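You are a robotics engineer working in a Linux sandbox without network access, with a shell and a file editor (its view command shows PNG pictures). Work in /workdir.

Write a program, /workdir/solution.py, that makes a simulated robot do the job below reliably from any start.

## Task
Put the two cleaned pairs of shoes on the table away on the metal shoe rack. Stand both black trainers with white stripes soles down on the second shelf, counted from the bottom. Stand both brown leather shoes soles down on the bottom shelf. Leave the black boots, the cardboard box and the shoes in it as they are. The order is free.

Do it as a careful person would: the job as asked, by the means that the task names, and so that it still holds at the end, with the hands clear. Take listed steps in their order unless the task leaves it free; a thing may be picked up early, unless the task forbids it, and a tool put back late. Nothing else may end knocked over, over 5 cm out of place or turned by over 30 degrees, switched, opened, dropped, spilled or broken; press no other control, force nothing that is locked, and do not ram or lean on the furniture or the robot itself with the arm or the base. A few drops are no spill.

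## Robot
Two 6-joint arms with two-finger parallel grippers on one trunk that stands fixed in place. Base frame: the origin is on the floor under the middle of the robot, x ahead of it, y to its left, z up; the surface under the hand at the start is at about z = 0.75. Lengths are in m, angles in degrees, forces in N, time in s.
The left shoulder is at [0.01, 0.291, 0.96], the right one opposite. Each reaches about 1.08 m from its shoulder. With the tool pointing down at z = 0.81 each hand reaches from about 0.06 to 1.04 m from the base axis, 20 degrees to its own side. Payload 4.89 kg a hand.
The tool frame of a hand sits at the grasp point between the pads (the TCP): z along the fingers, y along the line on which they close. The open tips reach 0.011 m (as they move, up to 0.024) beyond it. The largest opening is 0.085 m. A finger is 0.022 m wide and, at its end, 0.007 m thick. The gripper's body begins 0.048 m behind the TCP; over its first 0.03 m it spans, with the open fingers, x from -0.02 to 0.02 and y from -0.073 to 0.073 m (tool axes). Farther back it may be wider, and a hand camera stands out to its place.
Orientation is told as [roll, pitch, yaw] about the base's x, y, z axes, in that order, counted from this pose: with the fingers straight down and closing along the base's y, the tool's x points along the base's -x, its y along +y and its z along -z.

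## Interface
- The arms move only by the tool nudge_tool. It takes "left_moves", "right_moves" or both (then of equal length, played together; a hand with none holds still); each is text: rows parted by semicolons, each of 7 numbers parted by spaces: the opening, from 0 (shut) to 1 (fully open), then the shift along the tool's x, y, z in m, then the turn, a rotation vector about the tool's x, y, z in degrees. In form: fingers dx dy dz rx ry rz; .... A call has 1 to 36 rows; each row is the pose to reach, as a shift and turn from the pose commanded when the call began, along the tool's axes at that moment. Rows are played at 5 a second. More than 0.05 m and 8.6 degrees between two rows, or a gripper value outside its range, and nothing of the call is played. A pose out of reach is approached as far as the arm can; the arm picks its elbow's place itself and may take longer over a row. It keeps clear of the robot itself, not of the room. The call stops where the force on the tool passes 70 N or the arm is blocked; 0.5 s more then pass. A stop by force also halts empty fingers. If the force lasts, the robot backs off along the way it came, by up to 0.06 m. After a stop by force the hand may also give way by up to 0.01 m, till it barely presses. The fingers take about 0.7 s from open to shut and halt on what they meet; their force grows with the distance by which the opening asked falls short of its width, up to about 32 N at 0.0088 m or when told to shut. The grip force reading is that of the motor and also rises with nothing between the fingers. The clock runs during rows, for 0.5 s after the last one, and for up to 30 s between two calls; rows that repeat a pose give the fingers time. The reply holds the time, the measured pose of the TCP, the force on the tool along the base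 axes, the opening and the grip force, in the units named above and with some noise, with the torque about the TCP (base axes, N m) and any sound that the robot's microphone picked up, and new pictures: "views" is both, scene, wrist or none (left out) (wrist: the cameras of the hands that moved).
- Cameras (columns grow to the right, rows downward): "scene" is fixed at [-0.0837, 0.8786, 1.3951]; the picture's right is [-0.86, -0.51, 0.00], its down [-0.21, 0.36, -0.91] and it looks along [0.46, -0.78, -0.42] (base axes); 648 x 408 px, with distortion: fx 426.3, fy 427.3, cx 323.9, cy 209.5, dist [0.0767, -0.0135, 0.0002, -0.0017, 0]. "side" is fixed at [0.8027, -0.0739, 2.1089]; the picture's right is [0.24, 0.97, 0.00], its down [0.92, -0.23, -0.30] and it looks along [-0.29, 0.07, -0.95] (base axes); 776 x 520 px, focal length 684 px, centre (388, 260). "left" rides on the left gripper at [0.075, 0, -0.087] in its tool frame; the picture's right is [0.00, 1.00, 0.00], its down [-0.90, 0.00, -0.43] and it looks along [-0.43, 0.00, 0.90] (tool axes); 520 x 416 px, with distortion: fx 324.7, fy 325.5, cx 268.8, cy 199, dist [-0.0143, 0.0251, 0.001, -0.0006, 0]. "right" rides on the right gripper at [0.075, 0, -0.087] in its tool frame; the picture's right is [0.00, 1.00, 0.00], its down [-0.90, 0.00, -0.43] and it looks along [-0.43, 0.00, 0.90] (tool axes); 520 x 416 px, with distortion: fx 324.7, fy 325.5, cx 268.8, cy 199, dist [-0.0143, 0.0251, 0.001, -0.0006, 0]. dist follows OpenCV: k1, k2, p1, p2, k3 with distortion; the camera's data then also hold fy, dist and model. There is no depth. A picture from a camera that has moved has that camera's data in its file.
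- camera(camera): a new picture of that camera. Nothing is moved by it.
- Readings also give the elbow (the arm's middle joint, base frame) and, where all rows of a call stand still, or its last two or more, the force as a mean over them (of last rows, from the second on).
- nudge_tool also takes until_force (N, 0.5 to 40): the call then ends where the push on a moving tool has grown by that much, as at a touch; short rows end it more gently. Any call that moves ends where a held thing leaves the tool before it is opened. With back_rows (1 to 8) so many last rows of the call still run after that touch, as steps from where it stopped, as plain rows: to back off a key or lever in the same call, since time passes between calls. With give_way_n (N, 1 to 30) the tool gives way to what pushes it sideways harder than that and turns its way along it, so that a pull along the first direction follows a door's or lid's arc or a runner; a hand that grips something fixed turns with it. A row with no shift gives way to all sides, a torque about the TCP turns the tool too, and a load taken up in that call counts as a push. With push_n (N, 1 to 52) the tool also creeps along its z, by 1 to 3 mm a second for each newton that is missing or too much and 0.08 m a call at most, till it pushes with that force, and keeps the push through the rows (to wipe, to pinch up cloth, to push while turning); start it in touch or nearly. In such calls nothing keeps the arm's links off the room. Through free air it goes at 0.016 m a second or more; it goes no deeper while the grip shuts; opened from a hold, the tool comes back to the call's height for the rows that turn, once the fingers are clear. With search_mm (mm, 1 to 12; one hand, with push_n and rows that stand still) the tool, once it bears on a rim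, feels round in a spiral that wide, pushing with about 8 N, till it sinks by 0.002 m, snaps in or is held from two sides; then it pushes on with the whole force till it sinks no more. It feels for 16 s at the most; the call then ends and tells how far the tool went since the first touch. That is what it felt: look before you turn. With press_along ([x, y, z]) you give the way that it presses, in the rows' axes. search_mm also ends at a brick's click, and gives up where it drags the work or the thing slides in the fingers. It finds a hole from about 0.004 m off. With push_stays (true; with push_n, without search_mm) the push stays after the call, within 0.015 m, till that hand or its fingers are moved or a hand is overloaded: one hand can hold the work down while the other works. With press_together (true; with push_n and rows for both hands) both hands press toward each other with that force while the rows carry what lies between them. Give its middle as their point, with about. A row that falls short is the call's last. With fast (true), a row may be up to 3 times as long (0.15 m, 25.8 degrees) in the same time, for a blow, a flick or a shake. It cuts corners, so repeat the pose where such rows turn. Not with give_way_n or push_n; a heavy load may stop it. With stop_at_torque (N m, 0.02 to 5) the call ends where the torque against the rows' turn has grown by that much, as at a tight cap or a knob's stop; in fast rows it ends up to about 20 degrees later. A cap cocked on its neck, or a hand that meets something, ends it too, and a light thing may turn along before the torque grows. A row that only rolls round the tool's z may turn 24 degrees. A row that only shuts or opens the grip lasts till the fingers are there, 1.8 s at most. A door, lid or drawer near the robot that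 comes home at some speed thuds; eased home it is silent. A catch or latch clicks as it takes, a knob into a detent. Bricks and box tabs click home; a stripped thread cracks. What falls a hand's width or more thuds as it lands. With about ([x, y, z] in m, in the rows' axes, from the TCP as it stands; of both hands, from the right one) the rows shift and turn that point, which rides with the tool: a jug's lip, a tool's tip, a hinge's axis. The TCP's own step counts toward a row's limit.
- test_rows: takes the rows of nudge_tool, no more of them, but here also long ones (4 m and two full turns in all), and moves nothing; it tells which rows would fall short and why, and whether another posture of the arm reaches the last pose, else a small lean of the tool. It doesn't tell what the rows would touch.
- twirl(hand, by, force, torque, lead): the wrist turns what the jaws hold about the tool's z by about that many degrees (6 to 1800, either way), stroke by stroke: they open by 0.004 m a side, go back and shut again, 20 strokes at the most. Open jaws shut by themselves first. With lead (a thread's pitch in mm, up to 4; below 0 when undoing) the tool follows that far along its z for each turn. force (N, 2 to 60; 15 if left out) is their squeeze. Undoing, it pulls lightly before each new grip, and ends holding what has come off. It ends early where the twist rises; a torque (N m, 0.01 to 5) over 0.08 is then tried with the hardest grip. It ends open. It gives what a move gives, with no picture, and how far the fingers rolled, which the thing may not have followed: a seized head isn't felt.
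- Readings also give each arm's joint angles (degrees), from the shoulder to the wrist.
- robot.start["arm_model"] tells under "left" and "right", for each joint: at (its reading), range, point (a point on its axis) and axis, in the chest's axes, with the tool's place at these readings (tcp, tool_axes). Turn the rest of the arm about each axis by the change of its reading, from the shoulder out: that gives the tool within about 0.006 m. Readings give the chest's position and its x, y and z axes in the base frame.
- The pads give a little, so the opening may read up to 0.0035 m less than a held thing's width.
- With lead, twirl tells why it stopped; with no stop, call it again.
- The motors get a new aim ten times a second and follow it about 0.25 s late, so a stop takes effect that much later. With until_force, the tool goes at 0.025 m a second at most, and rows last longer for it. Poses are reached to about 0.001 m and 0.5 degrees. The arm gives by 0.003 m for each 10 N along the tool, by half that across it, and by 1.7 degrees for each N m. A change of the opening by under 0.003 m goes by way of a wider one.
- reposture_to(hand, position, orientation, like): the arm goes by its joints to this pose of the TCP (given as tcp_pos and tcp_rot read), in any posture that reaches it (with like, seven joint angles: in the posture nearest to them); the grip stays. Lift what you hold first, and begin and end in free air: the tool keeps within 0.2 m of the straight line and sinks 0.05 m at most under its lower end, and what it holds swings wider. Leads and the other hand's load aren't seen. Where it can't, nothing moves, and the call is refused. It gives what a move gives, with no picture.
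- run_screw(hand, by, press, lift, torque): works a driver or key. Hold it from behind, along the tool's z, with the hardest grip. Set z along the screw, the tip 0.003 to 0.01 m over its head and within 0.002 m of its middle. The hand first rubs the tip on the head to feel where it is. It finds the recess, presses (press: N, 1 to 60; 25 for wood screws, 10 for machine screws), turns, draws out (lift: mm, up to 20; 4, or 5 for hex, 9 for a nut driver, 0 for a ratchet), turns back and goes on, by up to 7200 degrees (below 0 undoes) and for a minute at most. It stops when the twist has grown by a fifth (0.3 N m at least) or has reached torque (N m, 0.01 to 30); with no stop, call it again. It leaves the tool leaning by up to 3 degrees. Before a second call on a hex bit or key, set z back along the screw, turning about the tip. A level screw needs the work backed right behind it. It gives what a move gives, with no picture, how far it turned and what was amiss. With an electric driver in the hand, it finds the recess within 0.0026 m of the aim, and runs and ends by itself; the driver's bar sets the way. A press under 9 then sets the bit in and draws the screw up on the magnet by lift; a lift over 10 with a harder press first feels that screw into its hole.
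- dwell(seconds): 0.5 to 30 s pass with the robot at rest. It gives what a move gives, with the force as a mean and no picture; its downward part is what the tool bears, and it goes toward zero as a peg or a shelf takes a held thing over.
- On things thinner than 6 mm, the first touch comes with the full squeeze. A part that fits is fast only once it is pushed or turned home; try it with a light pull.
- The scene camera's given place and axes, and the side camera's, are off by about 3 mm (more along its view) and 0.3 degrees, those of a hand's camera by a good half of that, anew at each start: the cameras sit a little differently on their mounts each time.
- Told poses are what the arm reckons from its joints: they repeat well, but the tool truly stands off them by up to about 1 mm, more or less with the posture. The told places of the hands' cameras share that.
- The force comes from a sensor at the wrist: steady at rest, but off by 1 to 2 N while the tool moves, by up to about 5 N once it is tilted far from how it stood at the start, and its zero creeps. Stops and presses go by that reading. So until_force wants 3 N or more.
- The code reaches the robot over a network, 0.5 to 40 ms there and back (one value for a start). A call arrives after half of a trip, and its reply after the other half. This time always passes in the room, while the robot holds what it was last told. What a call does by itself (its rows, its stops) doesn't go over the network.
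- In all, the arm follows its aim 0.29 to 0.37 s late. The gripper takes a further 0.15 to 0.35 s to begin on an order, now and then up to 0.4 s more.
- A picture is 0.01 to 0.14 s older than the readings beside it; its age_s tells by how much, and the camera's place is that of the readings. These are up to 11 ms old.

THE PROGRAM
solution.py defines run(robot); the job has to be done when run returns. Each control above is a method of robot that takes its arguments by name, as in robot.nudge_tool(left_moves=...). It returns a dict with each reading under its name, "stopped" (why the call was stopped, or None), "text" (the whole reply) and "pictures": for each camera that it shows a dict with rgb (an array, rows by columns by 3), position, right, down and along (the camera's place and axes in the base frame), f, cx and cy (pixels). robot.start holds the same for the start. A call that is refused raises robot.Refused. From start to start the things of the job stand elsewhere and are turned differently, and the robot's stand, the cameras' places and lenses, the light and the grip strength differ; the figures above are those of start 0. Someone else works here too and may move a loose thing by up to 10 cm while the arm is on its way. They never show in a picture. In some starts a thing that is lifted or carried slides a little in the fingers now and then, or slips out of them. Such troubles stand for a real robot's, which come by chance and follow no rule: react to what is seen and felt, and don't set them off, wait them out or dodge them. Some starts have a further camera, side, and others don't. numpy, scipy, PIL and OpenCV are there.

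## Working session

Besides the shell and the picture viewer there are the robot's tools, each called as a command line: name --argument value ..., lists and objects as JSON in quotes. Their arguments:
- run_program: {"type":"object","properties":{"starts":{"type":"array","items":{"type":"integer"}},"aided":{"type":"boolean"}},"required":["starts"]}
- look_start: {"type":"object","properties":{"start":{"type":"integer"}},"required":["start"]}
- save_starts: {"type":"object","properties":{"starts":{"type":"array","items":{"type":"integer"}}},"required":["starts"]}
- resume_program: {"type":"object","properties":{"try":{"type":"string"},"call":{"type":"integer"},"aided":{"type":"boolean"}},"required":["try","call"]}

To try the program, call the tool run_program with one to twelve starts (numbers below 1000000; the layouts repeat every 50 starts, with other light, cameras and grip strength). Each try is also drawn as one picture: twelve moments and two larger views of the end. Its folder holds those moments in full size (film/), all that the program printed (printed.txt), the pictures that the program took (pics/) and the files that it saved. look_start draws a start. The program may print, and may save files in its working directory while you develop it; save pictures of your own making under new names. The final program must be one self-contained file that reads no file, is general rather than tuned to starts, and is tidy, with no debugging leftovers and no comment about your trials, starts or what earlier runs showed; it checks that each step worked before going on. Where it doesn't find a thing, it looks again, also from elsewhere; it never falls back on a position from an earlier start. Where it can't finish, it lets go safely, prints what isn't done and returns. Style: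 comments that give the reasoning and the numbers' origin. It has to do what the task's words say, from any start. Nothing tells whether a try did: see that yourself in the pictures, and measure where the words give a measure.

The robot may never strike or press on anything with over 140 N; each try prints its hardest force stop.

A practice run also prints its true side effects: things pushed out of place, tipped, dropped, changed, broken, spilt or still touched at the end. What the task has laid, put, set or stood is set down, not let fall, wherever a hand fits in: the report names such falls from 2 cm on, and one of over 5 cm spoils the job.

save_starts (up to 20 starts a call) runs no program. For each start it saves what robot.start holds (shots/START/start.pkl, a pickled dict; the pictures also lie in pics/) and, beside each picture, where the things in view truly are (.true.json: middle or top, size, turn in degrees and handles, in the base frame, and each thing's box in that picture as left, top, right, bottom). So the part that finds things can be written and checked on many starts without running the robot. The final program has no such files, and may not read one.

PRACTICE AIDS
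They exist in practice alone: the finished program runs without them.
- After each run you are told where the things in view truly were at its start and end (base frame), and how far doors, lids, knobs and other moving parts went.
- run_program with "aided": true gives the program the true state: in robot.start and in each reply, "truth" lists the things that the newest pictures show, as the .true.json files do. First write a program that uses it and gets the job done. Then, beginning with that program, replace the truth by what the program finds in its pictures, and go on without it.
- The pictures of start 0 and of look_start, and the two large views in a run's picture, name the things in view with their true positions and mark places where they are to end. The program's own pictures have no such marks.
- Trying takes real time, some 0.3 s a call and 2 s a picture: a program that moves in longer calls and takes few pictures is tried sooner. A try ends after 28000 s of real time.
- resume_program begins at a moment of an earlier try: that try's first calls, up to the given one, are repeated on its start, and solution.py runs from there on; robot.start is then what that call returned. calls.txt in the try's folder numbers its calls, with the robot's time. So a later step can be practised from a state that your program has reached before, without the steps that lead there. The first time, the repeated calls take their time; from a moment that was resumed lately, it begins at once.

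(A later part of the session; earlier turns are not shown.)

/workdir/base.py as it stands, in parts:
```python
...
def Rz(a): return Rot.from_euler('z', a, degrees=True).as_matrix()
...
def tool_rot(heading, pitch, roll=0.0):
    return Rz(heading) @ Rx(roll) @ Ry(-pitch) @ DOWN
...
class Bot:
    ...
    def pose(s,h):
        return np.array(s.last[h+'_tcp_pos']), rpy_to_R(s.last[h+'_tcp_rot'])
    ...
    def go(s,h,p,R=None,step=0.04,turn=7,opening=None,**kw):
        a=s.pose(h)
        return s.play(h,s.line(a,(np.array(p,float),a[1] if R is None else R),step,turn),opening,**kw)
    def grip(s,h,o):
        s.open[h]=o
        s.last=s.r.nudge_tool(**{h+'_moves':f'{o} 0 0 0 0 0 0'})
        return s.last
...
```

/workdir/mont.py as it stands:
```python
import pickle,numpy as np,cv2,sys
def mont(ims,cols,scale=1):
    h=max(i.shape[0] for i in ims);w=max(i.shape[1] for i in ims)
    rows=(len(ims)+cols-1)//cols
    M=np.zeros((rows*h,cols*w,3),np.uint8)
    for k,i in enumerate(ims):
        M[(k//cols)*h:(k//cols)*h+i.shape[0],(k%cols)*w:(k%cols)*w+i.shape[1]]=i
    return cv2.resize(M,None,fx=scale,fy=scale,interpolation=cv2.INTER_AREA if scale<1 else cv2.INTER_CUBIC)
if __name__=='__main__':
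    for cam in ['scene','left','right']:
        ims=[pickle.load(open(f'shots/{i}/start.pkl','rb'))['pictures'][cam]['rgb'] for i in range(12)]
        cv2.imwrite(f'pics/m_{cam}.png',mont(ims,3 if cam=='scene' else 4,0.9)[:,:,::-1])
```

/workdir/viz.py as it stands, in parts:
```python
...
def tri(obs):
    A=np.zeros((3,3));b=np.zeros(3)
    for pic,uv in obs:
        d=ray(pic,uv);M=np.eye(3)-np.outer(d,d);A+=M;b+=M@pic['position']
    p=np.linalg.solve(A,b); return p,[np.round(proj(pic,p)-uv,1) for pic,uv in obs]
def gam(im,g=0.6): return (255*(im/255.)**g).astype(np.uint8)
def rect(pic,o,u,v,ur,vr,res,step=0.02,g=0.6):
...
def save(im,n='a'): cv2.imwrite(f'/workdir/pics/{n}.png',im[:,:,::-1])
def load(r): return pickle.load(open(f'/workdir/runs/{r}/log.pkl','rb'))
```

```bash
cd /workdir
cat base.py > solution.py; cat >> solution.py <<'E'
def tr(b,name,near):
    t=b.r.camera(camera='side')['truth']
    t=[x for x in t if x['name']==name]
    t=min(t,key=lambda x:np.hypot(*(np.array(x['centre'][:2])-near[:2])))
    near[:]=t['centre'][:2]
    return t
def show(t):
    L,W,H=t['size']; e=t['foot_top_z'][1]-t['foot_top_z'][0]-H*np.cos(np.radians(t['tilt'])); T=np.radians(t['tilt'])
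    a=np.linspace(0,np.arctan2(L,W),50); k=np.argmin(abs(L*np.sin(T)*np.sin(a)+W*np.sin(T)*np.cos(a)-e))
    return f"z{t['centre'][2]-0.75-H/2:.3f} yaw{t['yaw']:.0f} p{t['tilt']*np.sin(a[k]):.0f} r{t['tilt']*np.cos(a[k]):.0f}"
def test(b,h,name,near,x,y,z,pitch,roll,dyaw,op,home):
    t=tr(b,name,near); c=np.array([*t['centre'][:2],0.75]); Rs=Rz(t['yaw'])
    R=tool_rot(t['yaw']+dyaw,pitch,roll); p=c+Rs@np.array([x,y,z])
    b.go(h,p-0.07*R[:,2]+[0,0,0.03],R,opening=op)
    t2=tr(b,name,near)
    if np.abs(np.array(t2['centre'])-t['centre']).max()>0.002: return test(b,h,name,near,x,y,z,pitch,roll,dyaw,op,home)
    s=f'{name[:5]} {x} {y} {z} P{pitch} R{roll} Y{dyaw} o{op}: yaw{t["yaw"]:.0f} '
    b.go(h,p-0.05*R[:,2],R)
    r=b.go(h,p,R,step=0.01,until_force=6)
    s+=f'short {(p-b.pose(h)[0])@R[:,2]:.3f} '
    if r['stopped']: b.go(h,b.pose(h)[0]-0.003*R[:,2],R)
    r=b.grip(h,0)
    p1=b.pose(h)[0]
    b.go(h,p1+[0,0,0.06],R,step=0.02)
    r=b.r.dwell(seconds=2); w=r[h+'_opening']; s+=f'w{w} | '+show(tr(b,name,near))
    b.grip(h,max(0,(w-0.0035)/0.085))
    r=b.r.dwell(seconds=2); s+=f' | weak {r[h+"_grip_force"]} '+show(tr(b,name,near))
    print(s)
    b.grip(h,0)
    Q=Rz(home[2]-t['yaw']); p1=np.array([*home[:2],0.75])+Q@(p1-c); R=Q@R
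    b.go(h,p1+[0,0,0.06],R)
    b.go(h,p1,R,step=0.01)
    b.grip(h,op)
    b.go(h,p1-0.07*R[:,2],R,step=0.02)
    b.go(h,p1-0.07*R[:,2]+[0,0,0.03],R)
def run(robot):
    b=Bot(robot)
    n=np.array([0.695,-0.252]); h='right'
    b.go(h,[0.6,-0.25,1.0],tool_rot(0,0))
    for x,z,pt in [(-0.068,0.06,0),(-0.08,0.055,0),(-0.10,0.06,0),(-0.095,0.06,10),(-0.088,0.058,20),(-0.075,0.058,20),(-0.08,0.06,30),(-0.075,0.06,38),(-0.075,0.063,45),(-0.072,0.066,50)]:
        test(b,h,'leather shoe',n,x,0.026,z,pt,6,-2,0.33,(0.68,-0.2,0))
    b.go(h,[0.4,-0.3,1.2],tool_rot(0,0))
    n=np.array([0.53,0.296]); h='left'
    for x,z,pt in [(-0.068,0.085,0),(-0.08,0.08,0),(-0.105,0.09,0),(-0.10,0.09,10),(-0.09,0.088,20),(-0.075,0.085,20),(-0.085,0.09,28),(-0.075,0.09,35),(-0.072,0.092,42),(-0.07,0.095,47)]:
        test(b,h,'black trainer',n,x,0.028,z,pt,6,-3,0.33,(0.54,0.27,30))
E
```

```text
(no output)
```

run_program --starts '[1]' --aided true

```text
start 1: the program ran to its end; ended at 438 s after 369 calls; force stops 0; side effects: none; picture: runs/007_start1/film.png
truly, at the start (base frame, m): black trainer middle [0.773, 0.135, 0.811], turned -76.0 degrees; second rack shelf top [0.998, -0.027, 1.046], turned -90.0 degrees; black trainer middle [0.53, 0.296, 0.811], turned 38.0 degrees; leather shoe middle [0.525, 0.009, 0.792], turned -84.0 degrees; bottom rack shelf top [0.998, -0.027, 0.871], turned -90.0 degrees; leather shoe middle [0.695, -0.252, 0.792], turned 0.0 degrees
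truly, at the end (base frame, m): black trainer middle [0.773, 0.135, 0.811], turned -76.0 degrees; second rack shelf top [0.998, -0.027, 1.046], turned -90.0 degrees; black trainer middle [0.541, 0.269, 0.811], turned 32.0 degrees; leather shoe middle [0.525, 0.009, 0.792], turned -84.0 degrees; bottom rack shelf top [0.998, -0.027, 0.871], turned -90.0 degrees; leather shoe middle [0.677, -0.202, 0.792], turned -2.0 degrees; white scrubber middle [0.55, 0.57, 0.76], turned -90.0 degrees; scrubber pad middle [0.55, 0.578, 0.74]; front box flap middle [0.73, 0.535, 0.954], turned to 0.1 degrees (shut -245.0, open 0.0)
truly, parts that move: front box flap turns from -245 (shut) to 0 (open) degrees: 0.1 at the start, 0.1 to 0.1 on the way, 0.1 at the end; scrubber handle turns from 0 (shut) to 80 (open) degrees: 14.9 at the start, 14.9 to 14.9 on the way, 14.9 at the end
-8 p0 r4
leath -0.075 0.026 0.058 P20 R6 Y-2 o0.33: yaw-4 short 0.000 w0.0095 | z0.061 yaw-1 p0 r1 | weak 14.2 z0.060 yaw-1 p1 r2
STOPPED stopped in row 6 (right hand): the force on the tool changed by as much as was asked; the commanded pose now lies on the row's line, as far along as the tool got
leath -0.08 0.026 0.06 P30 R6 Y-2 o0.33: yaw2 short 0.010 w0.0092 | z0.057 yaw2 p3 r3 | weak 14.5 z0.054 yaw0 p4 r1
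STOPPED stopped in row 5 (right hand): the force on the tool changed by as much as was asked; the commanded pose now lies on the row's line, as far along as the tool got
leath -0.075 0.026 0.06 P38 R6 Y-2 o0.33: yaw-2 short 0.014 w0.0085 | z0.057 yaw-2 p3 r3 | weak 14.7 z0.056 yaw-2 p3 r2
STOPPED stopped in row 4 (right hand): the force on the tool changed by as much as was asked; the commanded pose now lies on the row's line, as far along as the tool got
leath -0.075 0.026 0.063 P45 R6 Y-2 o0.33: yaw0 short 0.021 w0.0079 | z0.060 yaw-3 p0 r1 | weak 15.0 z0.060 yaw-3 p0 r0
STOPPED stopped in row 5 (right hand): the force on the tool changed by as much as was asked; the commanded pose now lies on the row's line, as far along as the tool got
leath -0.072 0.026 0.066 P50 R6 Y-2 o0.33: yaw-3 short 0.022 w0.0076 | z0.056 yaw-6 p3 r1 | weak 15.0 z0.055 yaw-6 p3 r1
black -0.068 0.028 0.085 P0 R6 Y-3 o0.33: yaw38 short -0.000 w0.0115 | z0.037 yaw40 p17 r17 | weak 15.0 z0.036 yaw40 p18 r17
black -0.08 0.028 0.08 P0 R6 Y-3 o0.33: yaw30 short 0.000 w0.0095 | z0.030 yaw26 p18 r10 | weak 14.4 z0.030 yaw26 p18 r10
black -0.105 0.028 0.09 P0 R6 Y-3 o0.33: yaw24 short 0.000 w0.0095 | z0.059 yaw17 p0 r0 | weak 14.8 z0.052 yaw18 p4 r1
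black -0.1 0.028 0.09 P10 R6 Y-3 o0.33: yaw24 short -0.000 w0.0092 | z0.057 yaw21 p1 r0 | weak 14.9 z0.057 yaw21 p1 r0
black -0.09 0.028 0.088 P20 R6 Y-3 o0.33: yaw27 short -0.000 w0.0095 | z0.046 yaw23 p8 r3 | weak 15.0 z0.046 yaw23 p8 r3
black -0.075 0.028 0.085 P20 R6 Y-3 o0.33: yaw27 short -0.000 w0.0115 | z0.050 yaw28 p7 r5 | weak 14.8 z0.043 yaw29 p11 r11
black -0.085 0.028 0.09 P28 R6 Y-3 o0.33: yaw30 short -0.000 w0.0092 | z0.058 yaw29 p4 r5 | weak 15.1 z0.053 yaw28 p6 r5
black -0.075 0.028 0.09 P35 R6 Y-3 o0.33: yaw26 short 0.001 w0.0115 | z0.059 yaw27 p0 r1 | weak 15.2 z0.053 yaw29 p5 r5
black -0.072 0.028 0.092 P42 R6 Y-3 o0.33: yaw32 short -0.000 w0.0124 | z0.057 yaw34 p3 r2 | weak 14.6 z0.058 yaw34 p3 r3
black -0.07 0.028 0.095 P47 R6 Y-3 o0.33: yaw32 short 0.000 w0.0115 | z0.063 yaw38 p0 r5 | weak 15.2 z0.063 yaw38 p0 r5
```

```bash
cd /workdir; grep -v STOPPED $(ls -d runs/* | tail -1)/printed.txt | head -12
```

```text
leath -0.068 0.026 0.06 P0 R6 Y-2 o0.33: yaw0 short -0.001 w0.0092 | z0.060 yaw2 p0 r1 | weak 15.3 z0.035 yaw5 p16 r13
leath -0.08 0.026 0.055 P0 R6 Y-2 o0.33: yaw3 short -0.000 w0.0095 | z0.058 yaw1 p1 r2 | weak 15.4 z0.032 yaw3 p14 r13
leath -0.1 0.026 0.06 P0 R6 Y-2 o0.33: yaw-1 short 0.003 w0.0112 | z0.058 yaw-12 p1 r0 | weak 15.0 z0.056 yaw-13 p2 r2
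leath -0.095 0.026 0.06 P10 R6 Y-2 o0.33: yaw-12 short 0.006 w0.0092 | z0.064 yaw-15 p1 r7 | weak 14.9 z0.064 yaw-15 p1 r6
leath -0.088 0.026 0.058 P20 R6 Y-2 o0.33: yaw-5 short 0.011 w0.0092 | z0.063 yaw-8 p0 r4 | weak 14.6 z0.062 yaw-8 p0 r4
leath -0.075 0.026 0.058 P20 R6 Y-2 o0.33: yaw-4 short 0.000 w0.0095 | z0.061 yaw-1 p0 r1 | weak 14.2 z0.060 yaw-1 p1 r2
leath -0.08 0.026 0.06 P30 R6 Y-2 o0.33: yaw2 short 0.010 w0.0092 | z0.057 yaw2 p3 r3 | weak 14.5 z0.054 yaw0 p4 r1
leath -0.075 0.026 0.06 P38 R6 Y-2 o0.33: yaw-2 short 0.014 w0.0085 | z0.057 yaw-2 p3 r3 | weak 14.7 z0.056 yaw-2 p3 r2
leath -0.075 0.026 0.063 P45 R6 Y-2 o0.33: yaw0 short 0.021 w0.0079 | z0.060 yaw-3 p0 r1 | weak 15.0 z0.060 yaw-3 p0 r0
leath -0.072 0.026 0.066 P50 R6 Y-2 o0.33: yaw-3 short 0.022 w0.0076 | z0.056 yaw-6 p3 r1 | weak 15.0 z0.055 yaw-6 p3 r1
black -0.068 0.028 0.085 P0 R6 Y-3 o0.33: yaw38 short -0.000 w0.0115 | z0.037 yaw40 p17 r17 | weak 15.0 z0.036 yaw40 p18 r17
black -0.08 0.028 0.08 P0 R6 Y-3 o0.33: yaw30 short 0.000 w0.0095 | z0.030 yaw26 p18 r10 | weak 14.4 z0.030 yaw26 p18 r10
```

```bash
cd /workdir
cat > t.py <<'E'
from viz import *
import json,glob
def truth(i):
    T={}
    for f in glob.glob(f'shots/{i}/pics/*.true.json'):
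        for t in json.load(open(f))['things']: T[(t['name'],tuple(t.get('centre',t.get('top'))))]=t
    return list(T.values())
ims=[]
for i in [0,2,4,8,9,12,14,17,22,24,28,29]:
    s=pickle.load(open(f'shots/{i}/start.pkl','rb'));c=np.array([t for t in truth(i) if 'top' in t][0]['top']);c[2]=0.75
    ims.append(rect(s['pictures']['left'],c,[0,1,0],[1,0,0],(.1,.8),(-.6,-.1),0.0018,0.1))
save(mont(ims,4))
s=pickle.load(open(f'shots/8/start.pkl','rb'))
ims=[rect(s['pictures']['side'],[0,0,0.8],[0,1,0],[1,0,0],(-.7,.7),(-.3,.4),0.002,0.1)]
s=pickle.load(open(f'shots/0/start.pkl','rb'))
ims+=[rect(s['pictures']['side'],[0,0,0.8],[0,1,0],[1,0,0],(-.7,.7),(-.3,.4),0.002,0.1)]
s=pickle.load(open(f'shots/1/start.pkl','rb'))
ims+=[rect(s['pictures']['right'],[0,0,0.0],[0,1,0],[1,0,0],(-1.2,.2),(-.3,.4),0.002,0.1)]
s=pickle.load(open(f'shots/4/start.pkl','rb'))
ims+=[rect(s['pictures']['right'],[0,0,0.0],[0,1,0],[1,0,0],(-1.2,.2),(-.3,.4),0.002,0.1)]
save(mont(ims,2),'b')
B=load('005_start1')
def P(i,x,y): return (B[i]['pic'],np.array([x,y])/0.9)
print('flap right tip',tri([P(19,183,187),P(20,818-583,104)]))
print('flap left tip',tri([P(19,301,242),P(20,1015-583,101)]))
print('box corner',tri([P(19,146,163),P(20,767-583,65)]))
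print('top right',tri([P(23,1346-1166,207),P(20,768-583,246)]))
print('top left',tri([P(23,1258-1166,263),P(20,998-583,243)]))
E
python3 t.py
```

```text
flap right tip (array([0.69313155, 0.44114265, 0.87263875]), [array([-0.1, -0.1]), array([0.1, 0.1])])
flap left tip (array([0.68658793, 0.69234076, 0.87472988]), [array([ 0., -0.]), array([-0.1,  0. ])])
box corner (array([0.75007202, 0.35410566, 0.74585439]), [array([-0.1, -0.1]), array([0.1, 0.1])])
top right (array([0.75631087, 0.37791234, 1.04134399]), [array([-0. , -0.6]), array([ 0.4, -1.1])])
top left (array([0.7537368 , 0.66709583, 1.03710025]), [array([-0.5, -2.2]), array([ 0.6, -3.2])])
```

View /workdir/pics/a.png

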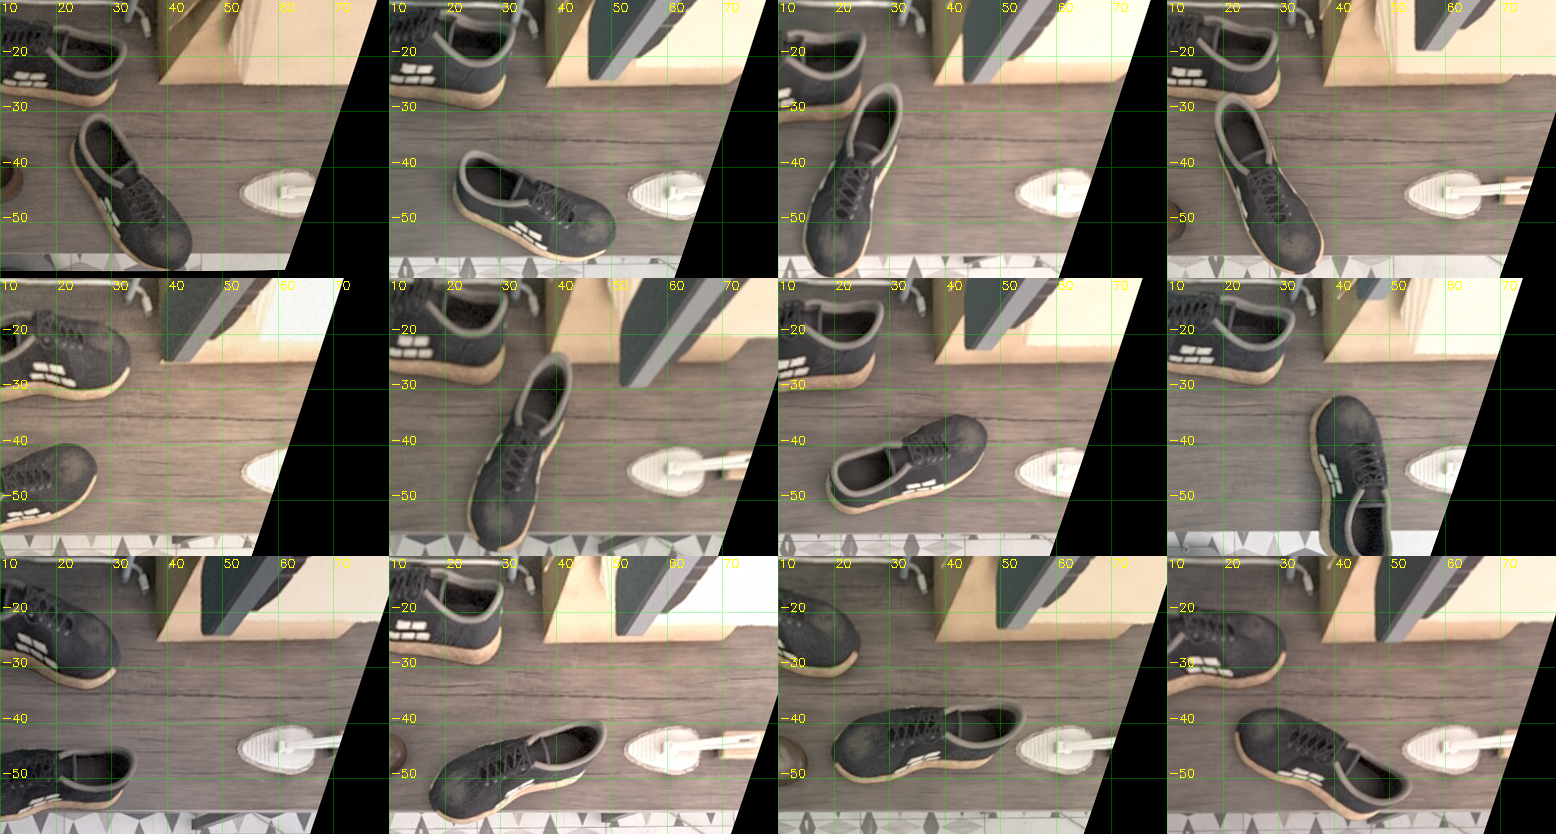

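View /workdir/pics/b.png

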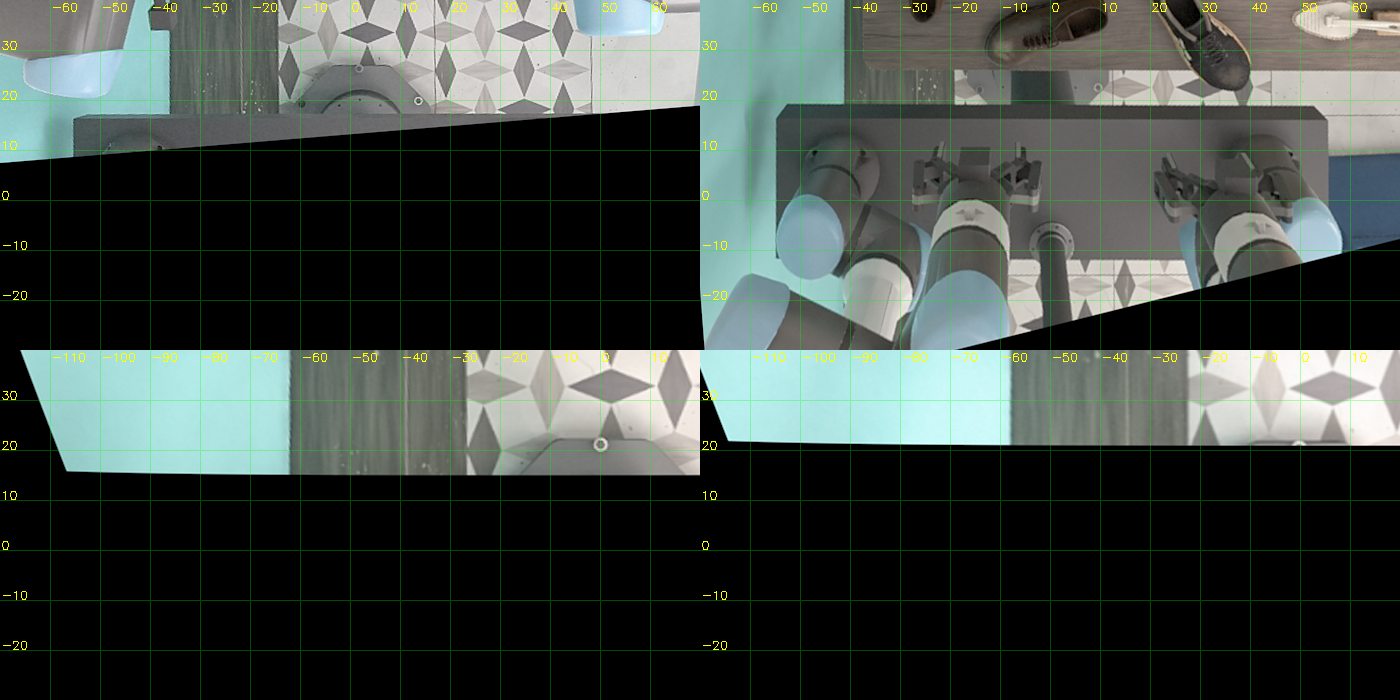

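```bash
cd /workdir
python3 -c "
from viz import *
L=load('006_start1')
save(mont([gam(L[i]['pic']['rgb'][::-1,::-1],0.8) for i in (1,2,4,5)],4,0.9))"
```

```text
(no output)
```

View /workdir/pics/a.png

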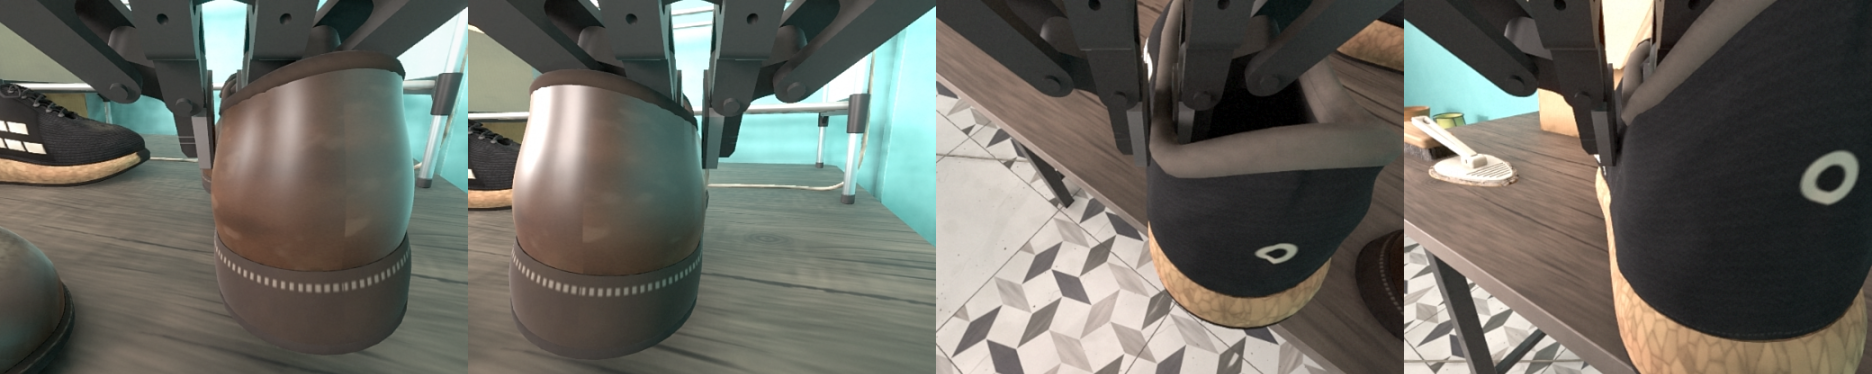

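```bash
cd /workdir; mkdir -p src
cat > src/p1_geom.py <<'E'
import itertools
from dataclasses import dataclass

import cv2
import numpy as np
from scipy.interpolate import PchipInterpolator
from scipy.ndimage import gaussian_filter1d
from scipy.spatial.transform import Rotation

TABLE = 0.75                # height of the table top, given with the robot
HANDS = ("left", "right")
OTHER = {"left": "right", "right": "left"}


# --------------------------------------------------------------------------
# Poses: 4 x 4 matrices, lengths in m, angles in degrees
# --------------------------------------------------------------------------

def frame(position=(0, 0, 0), rotation=np.eye(3)):
    pose = np.eye(4)
    pose[:3, :3], pose[:3, 3] = rotation, position
    return pose


def shift(x=0.0, y=0.0, z=0.0):
    return frame((x, y, z))


def turn(axis, degrees):
    c, s = np.cos(np.radians(degrees)), np.sin(np.radians(degrees))
    i, j = {"x": (1, 2), "y": (2, 0), "z": (0, 1)}[axis]
    pose = np.eye(4)
    pose[i, i], pose[i, j], pose[j, i], pose[j, j] = c, -s, s, c
    return pose


def standing(x, y, z, yaw):
    return shift(x, y, z) @ turn("z", yaw)


def inverse(pose):
    return frame(-pose[:3, :3].T @ pose[:3, 3], pose[:3, :3].T)


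def place(pose, points):
    return np.asarray(points) @ pose[:3, :3].T + pose[:3, 3]


def unit(vectors):
    return vectors / (np.linalg.norm(vectors, axis=-1, keepdims=True) + 1e-12)


def wrap(degrees):
    return (degrees + 180.0) % 360.0 - 180.0


def yaw_of(pose):
    return np.degrees(np.arctan2(pose[1, 0], pose[0, 0]))


def tilt_of(pose):
    return np.degrees(np.arccos(np.clip(pose[2, 2], -1, 1)))


def gap(a, b):
    """Distance and angle between two poses."""
    cosine = (np.trace(a[:3, :3].T @ b[:3, :3]) - 1) / 2
    return np.linalg.norm(a[:3, 3] - b[:3, 3]), np.degrees(np.arccos(np.clip(cosine, -1, 1)))


FINGERS_DOWN = frame(rotation=np.diag([-1.0, 1.0, -1.0]))


def tool_pose(position, heading=0.0, pitch=0.0, roll=0.0):
    """Fingers down, then swung forward by pitch; the hand camera ends up underneath."""
    return shift(*position) @ turn("z", heading) @ turn("x", roll) @ turn("y", -pitch) @ FINGERS_DOWN


E
cat > src/p2_shape.py <<'E'
# --------------------------------------------------------------------------
# The two kinds of shoe
# --------------------------------------------------------------------------

# Cross-sections of a left shoe from heel to toe in mm, measured in close-up
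# pictures. The shoe's frame lies under its middle, x toward the toe.
# Columns: x, centre line, half width, underside, top of the sole, top of the
# upper, half width of the opening (further forward, of the lacing).
SECTIONS = {
    "trainer": """
        -145   0   1   6  32  34   0
        -142   0  15   2  33 120   0
        -135   0  26   0  33 121   3
        -125   0  34   0  33 111  14
        -110   0  39   0  33 101  22
         -90   0  41   0  32  97  24
         -60   1  41   0  31 103  23
         -28   2  42   0  28 115  12
           0   2  47   0  25 104  10
          45   0  55   0  21  80   8
          80  -2  53   1  21  69   0
         110  -3  42   6  25  62   0
         130  -3  28  12  29  52   0
         141  -3  14  18  31  40   0
         145  -3   1  22  31  32   0""",
    "leather": """
        -133   3   1   1  23  25   0
        -131   3  12   0  23  78   0
        -126   3  21   0  23  79   5
        -118   3  28   0  23  75  15
        -105   3  33   0  23  71  21
         -85   3  35   0  22  69  23
         -55   3  34   1  21  74  21
         -22   3  35   8  18  82  12
           0   3  39   5  14  75  11
          45   0  46   0   9  53   9
          75  -2  45   0   9  44   0
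         100  -3  37   2  10  38   0
         120  -3  24   6  13  29   0
         130  -3  12   9  15  20   0
         133  -3   1  10  15  16   0""",
}
BACKGROUND, UPPER, SOLE, COLLAR, INSIDE, LACING, STRIPE, TREAD, HIDDEN = range(9)


class Shape:
    """Surface of one shoe as quads, each labelled with the part that it belongs to."""

    def __init__(self, kind, foot):
        self.kind, self.foot = kind, foot       # foot: +1 left, -1 right (the mirror image)
        table = np.array(SECTIONS[kind].split(), float).reshape(-1, 7) / 1000
        self.section = PchipInterpolator(table[:, 0], table[:, 1:])
        self.length, self.height = np.ptp(table[:, 0]), table[:, 5].max()
        self.width = 2 * table[:, 2].max()
        x = np.interp(np.arange(0, len(table) - 0.9, 0.5), np.arange(len(table)), table[:, 0])
        centre, half, under, welt, top, mouth = (c[:, None] for c in self.section(x).T)

        # Half a section: across the tread, up the sole, up the upper along a
        # superellipse, then a flat lid over the opening, which always looks dark.
        collar = 0.010 if kind == "trainer" else 0.004
        rise = np.hstack([np.array([0, 0.2, 0.4, 0.55, 0.7, 0.85, 1]) * np.maximum(top - welt - collar, 0),
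                          top - welt - np.minimum(collar / 3, top - welt), top - welt]) / (top - welt)
        wall = mouth + (half - np.minimum(0.003, half / 2) - mouth) * (1 - np.clip(rise, 0, 1) ** 2.4) ** (1 / 2.4)
        y = np.hstack([0 * half, half - 0.001, half, wall, 0 * half])
        z = np.hstack([under, under, welt, welt + rise * (top - welt), top])
        bands = np.array([TREAD, SOLE, SOLE] + [UPPER] * 6 + [COLLAR] * 2 + [INSIDE])
        y, z = np.hstack([y, -y[:, -2::-1]]), np.hstack([z, z[:, -2::-1]])
        grid = np.stack([x[:, None] + 0 * y, foot * (centre + y), z], axis=-1)
        self.quads = np.stack([grid[:-1, :-1], grid[:-1, 1:], grid[1:, 1:], grid[1:, :-1]], axis=2).reshape(-1, 4, 3)
        self.centres = self.quads.mean(axis=1)
        crossed = foot * np.cross(self.quads[:, 2] - self.quads[:, 0], self.quads[:, 3] - self.quads[:, 1])
        self.normals, self.areas = unit(crossed), np.linalg.norm(crossed, axis=1) / 2

        parts = np.tile(np.concatenate([bands, bands[::-1]]), len(x) - 1)
        along, up = self.centres[:, 0], self.centres[:, 2]
        parts[(parts == COLLAR) & (along > -0.025)] = UPPER
        parts[(parts == INSIDE) & (along > -0.055)] = LACING
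        parts[(parts == LACING) & (along > 0.045)] = UPPER
        if kind == "trainer":
            parts[(parts == UPPER) & (np.abs(along) < 0.035) & (np.abs(up - 0.052) < 0.017)] = STRIPE
        self.parts = parts


E
cat > src/p3_see.py <<'E'
# --------------------------------------------------------------------------
# Pictures
# --------------------------------------------------------------------------

class View:
    """A picture with its lens distortion taken out, and the place it was taken from."""

    def __init__(self, picture, opening=None):
        fx, fy = picture["f"], picture.get("fy", picture["f"])
        self.focal, self.centre = np.array([fx, fy]), np.array([picture["cx"], picture["cy"]])
        self.pose = frame(picture["position"], np.stack([picture[k] for k in ("right", "down", "along")], axis=1))
        self.eye = self.pose[:3, 3]
        lens = np.array([[fx, 0, picture["cx"]], [0, fy, picture["cy"]], [0, 0, 1]])
        dist = np.array(picture.get("dist", np.zeros(5)), float)
        self.rgb = cv2.undistort(np.ascontiguousarray(picture["rgb"]), lens, dist)
        self.size = self.rgb.shape[:2]

    def project(self, points):
        local = (points - self.eye) @ self.pose[:3, :3]
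        depth = np.maximum(local[..., 2:], 1e-3)
        return local[..., :2] / depth * self.focal + self.centre, depth[..., 0]

    def render(self, shape, pose):
        """Which quad of the shape shows at each pixel (-1: none), painted from back to front."""
        pixels, depth = self.project(place(pose, shape.quads))
        facing = np.einsum("ij,ij->i", shape.normals, place(inverse(pose), self.eye) - shape.centres) > 0
        shown = np.flatnonzero(facing & (depth.min(axis=1) > 0.01))
        index = np.full(self.size, -1, np.int32)
        corners = np.round(pixels * 16).astype(np.int32)
        for i in shown[np.argsort(-depth[shown].mean(axis=1))]:
            cv2.fillConvexPoly(index, corners[i], int(i), shift=4)
        return index


E
cat > ld.py <<'E'
import glob,json,pickle
for _f in sorted(glob.glob('/workdir/src/p[0-9]*.py')): exec(compile(open(_f).read(),_f,'exec'),globals())
from viz import save,mont,gam,load,rect
def truth(i):
    T={}
    for f in glob.glob(f'/workdir/shots/{i}/pics/*.true.json'):
        for t in json.load(open(f))['things']: T[(t['name'],tuple(t.get('centre',t.get('top'))))]=t
    return list(T.values())
def overlay(v,items,scale=2,crop=True,g=0.6):
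    im=cv2.resize(gam(v.rgb,g),None,fx=scale,fy=scale,interpolation=cv2.INTER_CUBIC)
    import copy; w=copy.copy(v); w.focal=v.focal*scale; w.centre=(v.centre+0.5)*scale-0.5; w.size=im.shape[:2]
    allm=np.zeros(w.size,bool)
    for sh,pose in items:
        idx=w.render(sh,pose); lab=np.where(idx>=0,sh.parts[idx],0); allm|=idx>=0
        e=(lab!=np.roll(lab,1,0))|(lab!=np.roll(lab,1,1)); im[e]=im[e]*0.4+np.array([0,150,0])
    if crop and allm.any():
        ys,xs=np.nonzero(allm); cy,cx=(ys.min()+ys.max())//2,(xs.min()+xs.max())//2; n=max(np.ptp(ys),np.ptp(xs))+40
        im=cv2.resize(cv2.getRectSubPix(im,(int(n),int(n)),(float(cx),float(cy))),(480,480),interpolation=cv2.INTER_AREA)
    return im
E
cat > t.py <<'E'
from ld import *
A={l['tag']:l['pic'] for l in load('004_start1')};B={l['tag']:l['pic'] for l in load('005_start1')}
ims=[overlay(View(A[k]),[(Shape('leather',1),standing(0.525,0.009,.75,-84))]) for k in ('-84,-25','0,42','-84,25','96,30')]
ims+=[overlay(View(B[k]),[(Shape('trainer',1),standing(0.53,0.296,.75,38))]) for k in ('38,-25','-52,45','38,25','128,30')]
save(mont(ims,4))
E
python3 t.py
```

```text
(no output)
```

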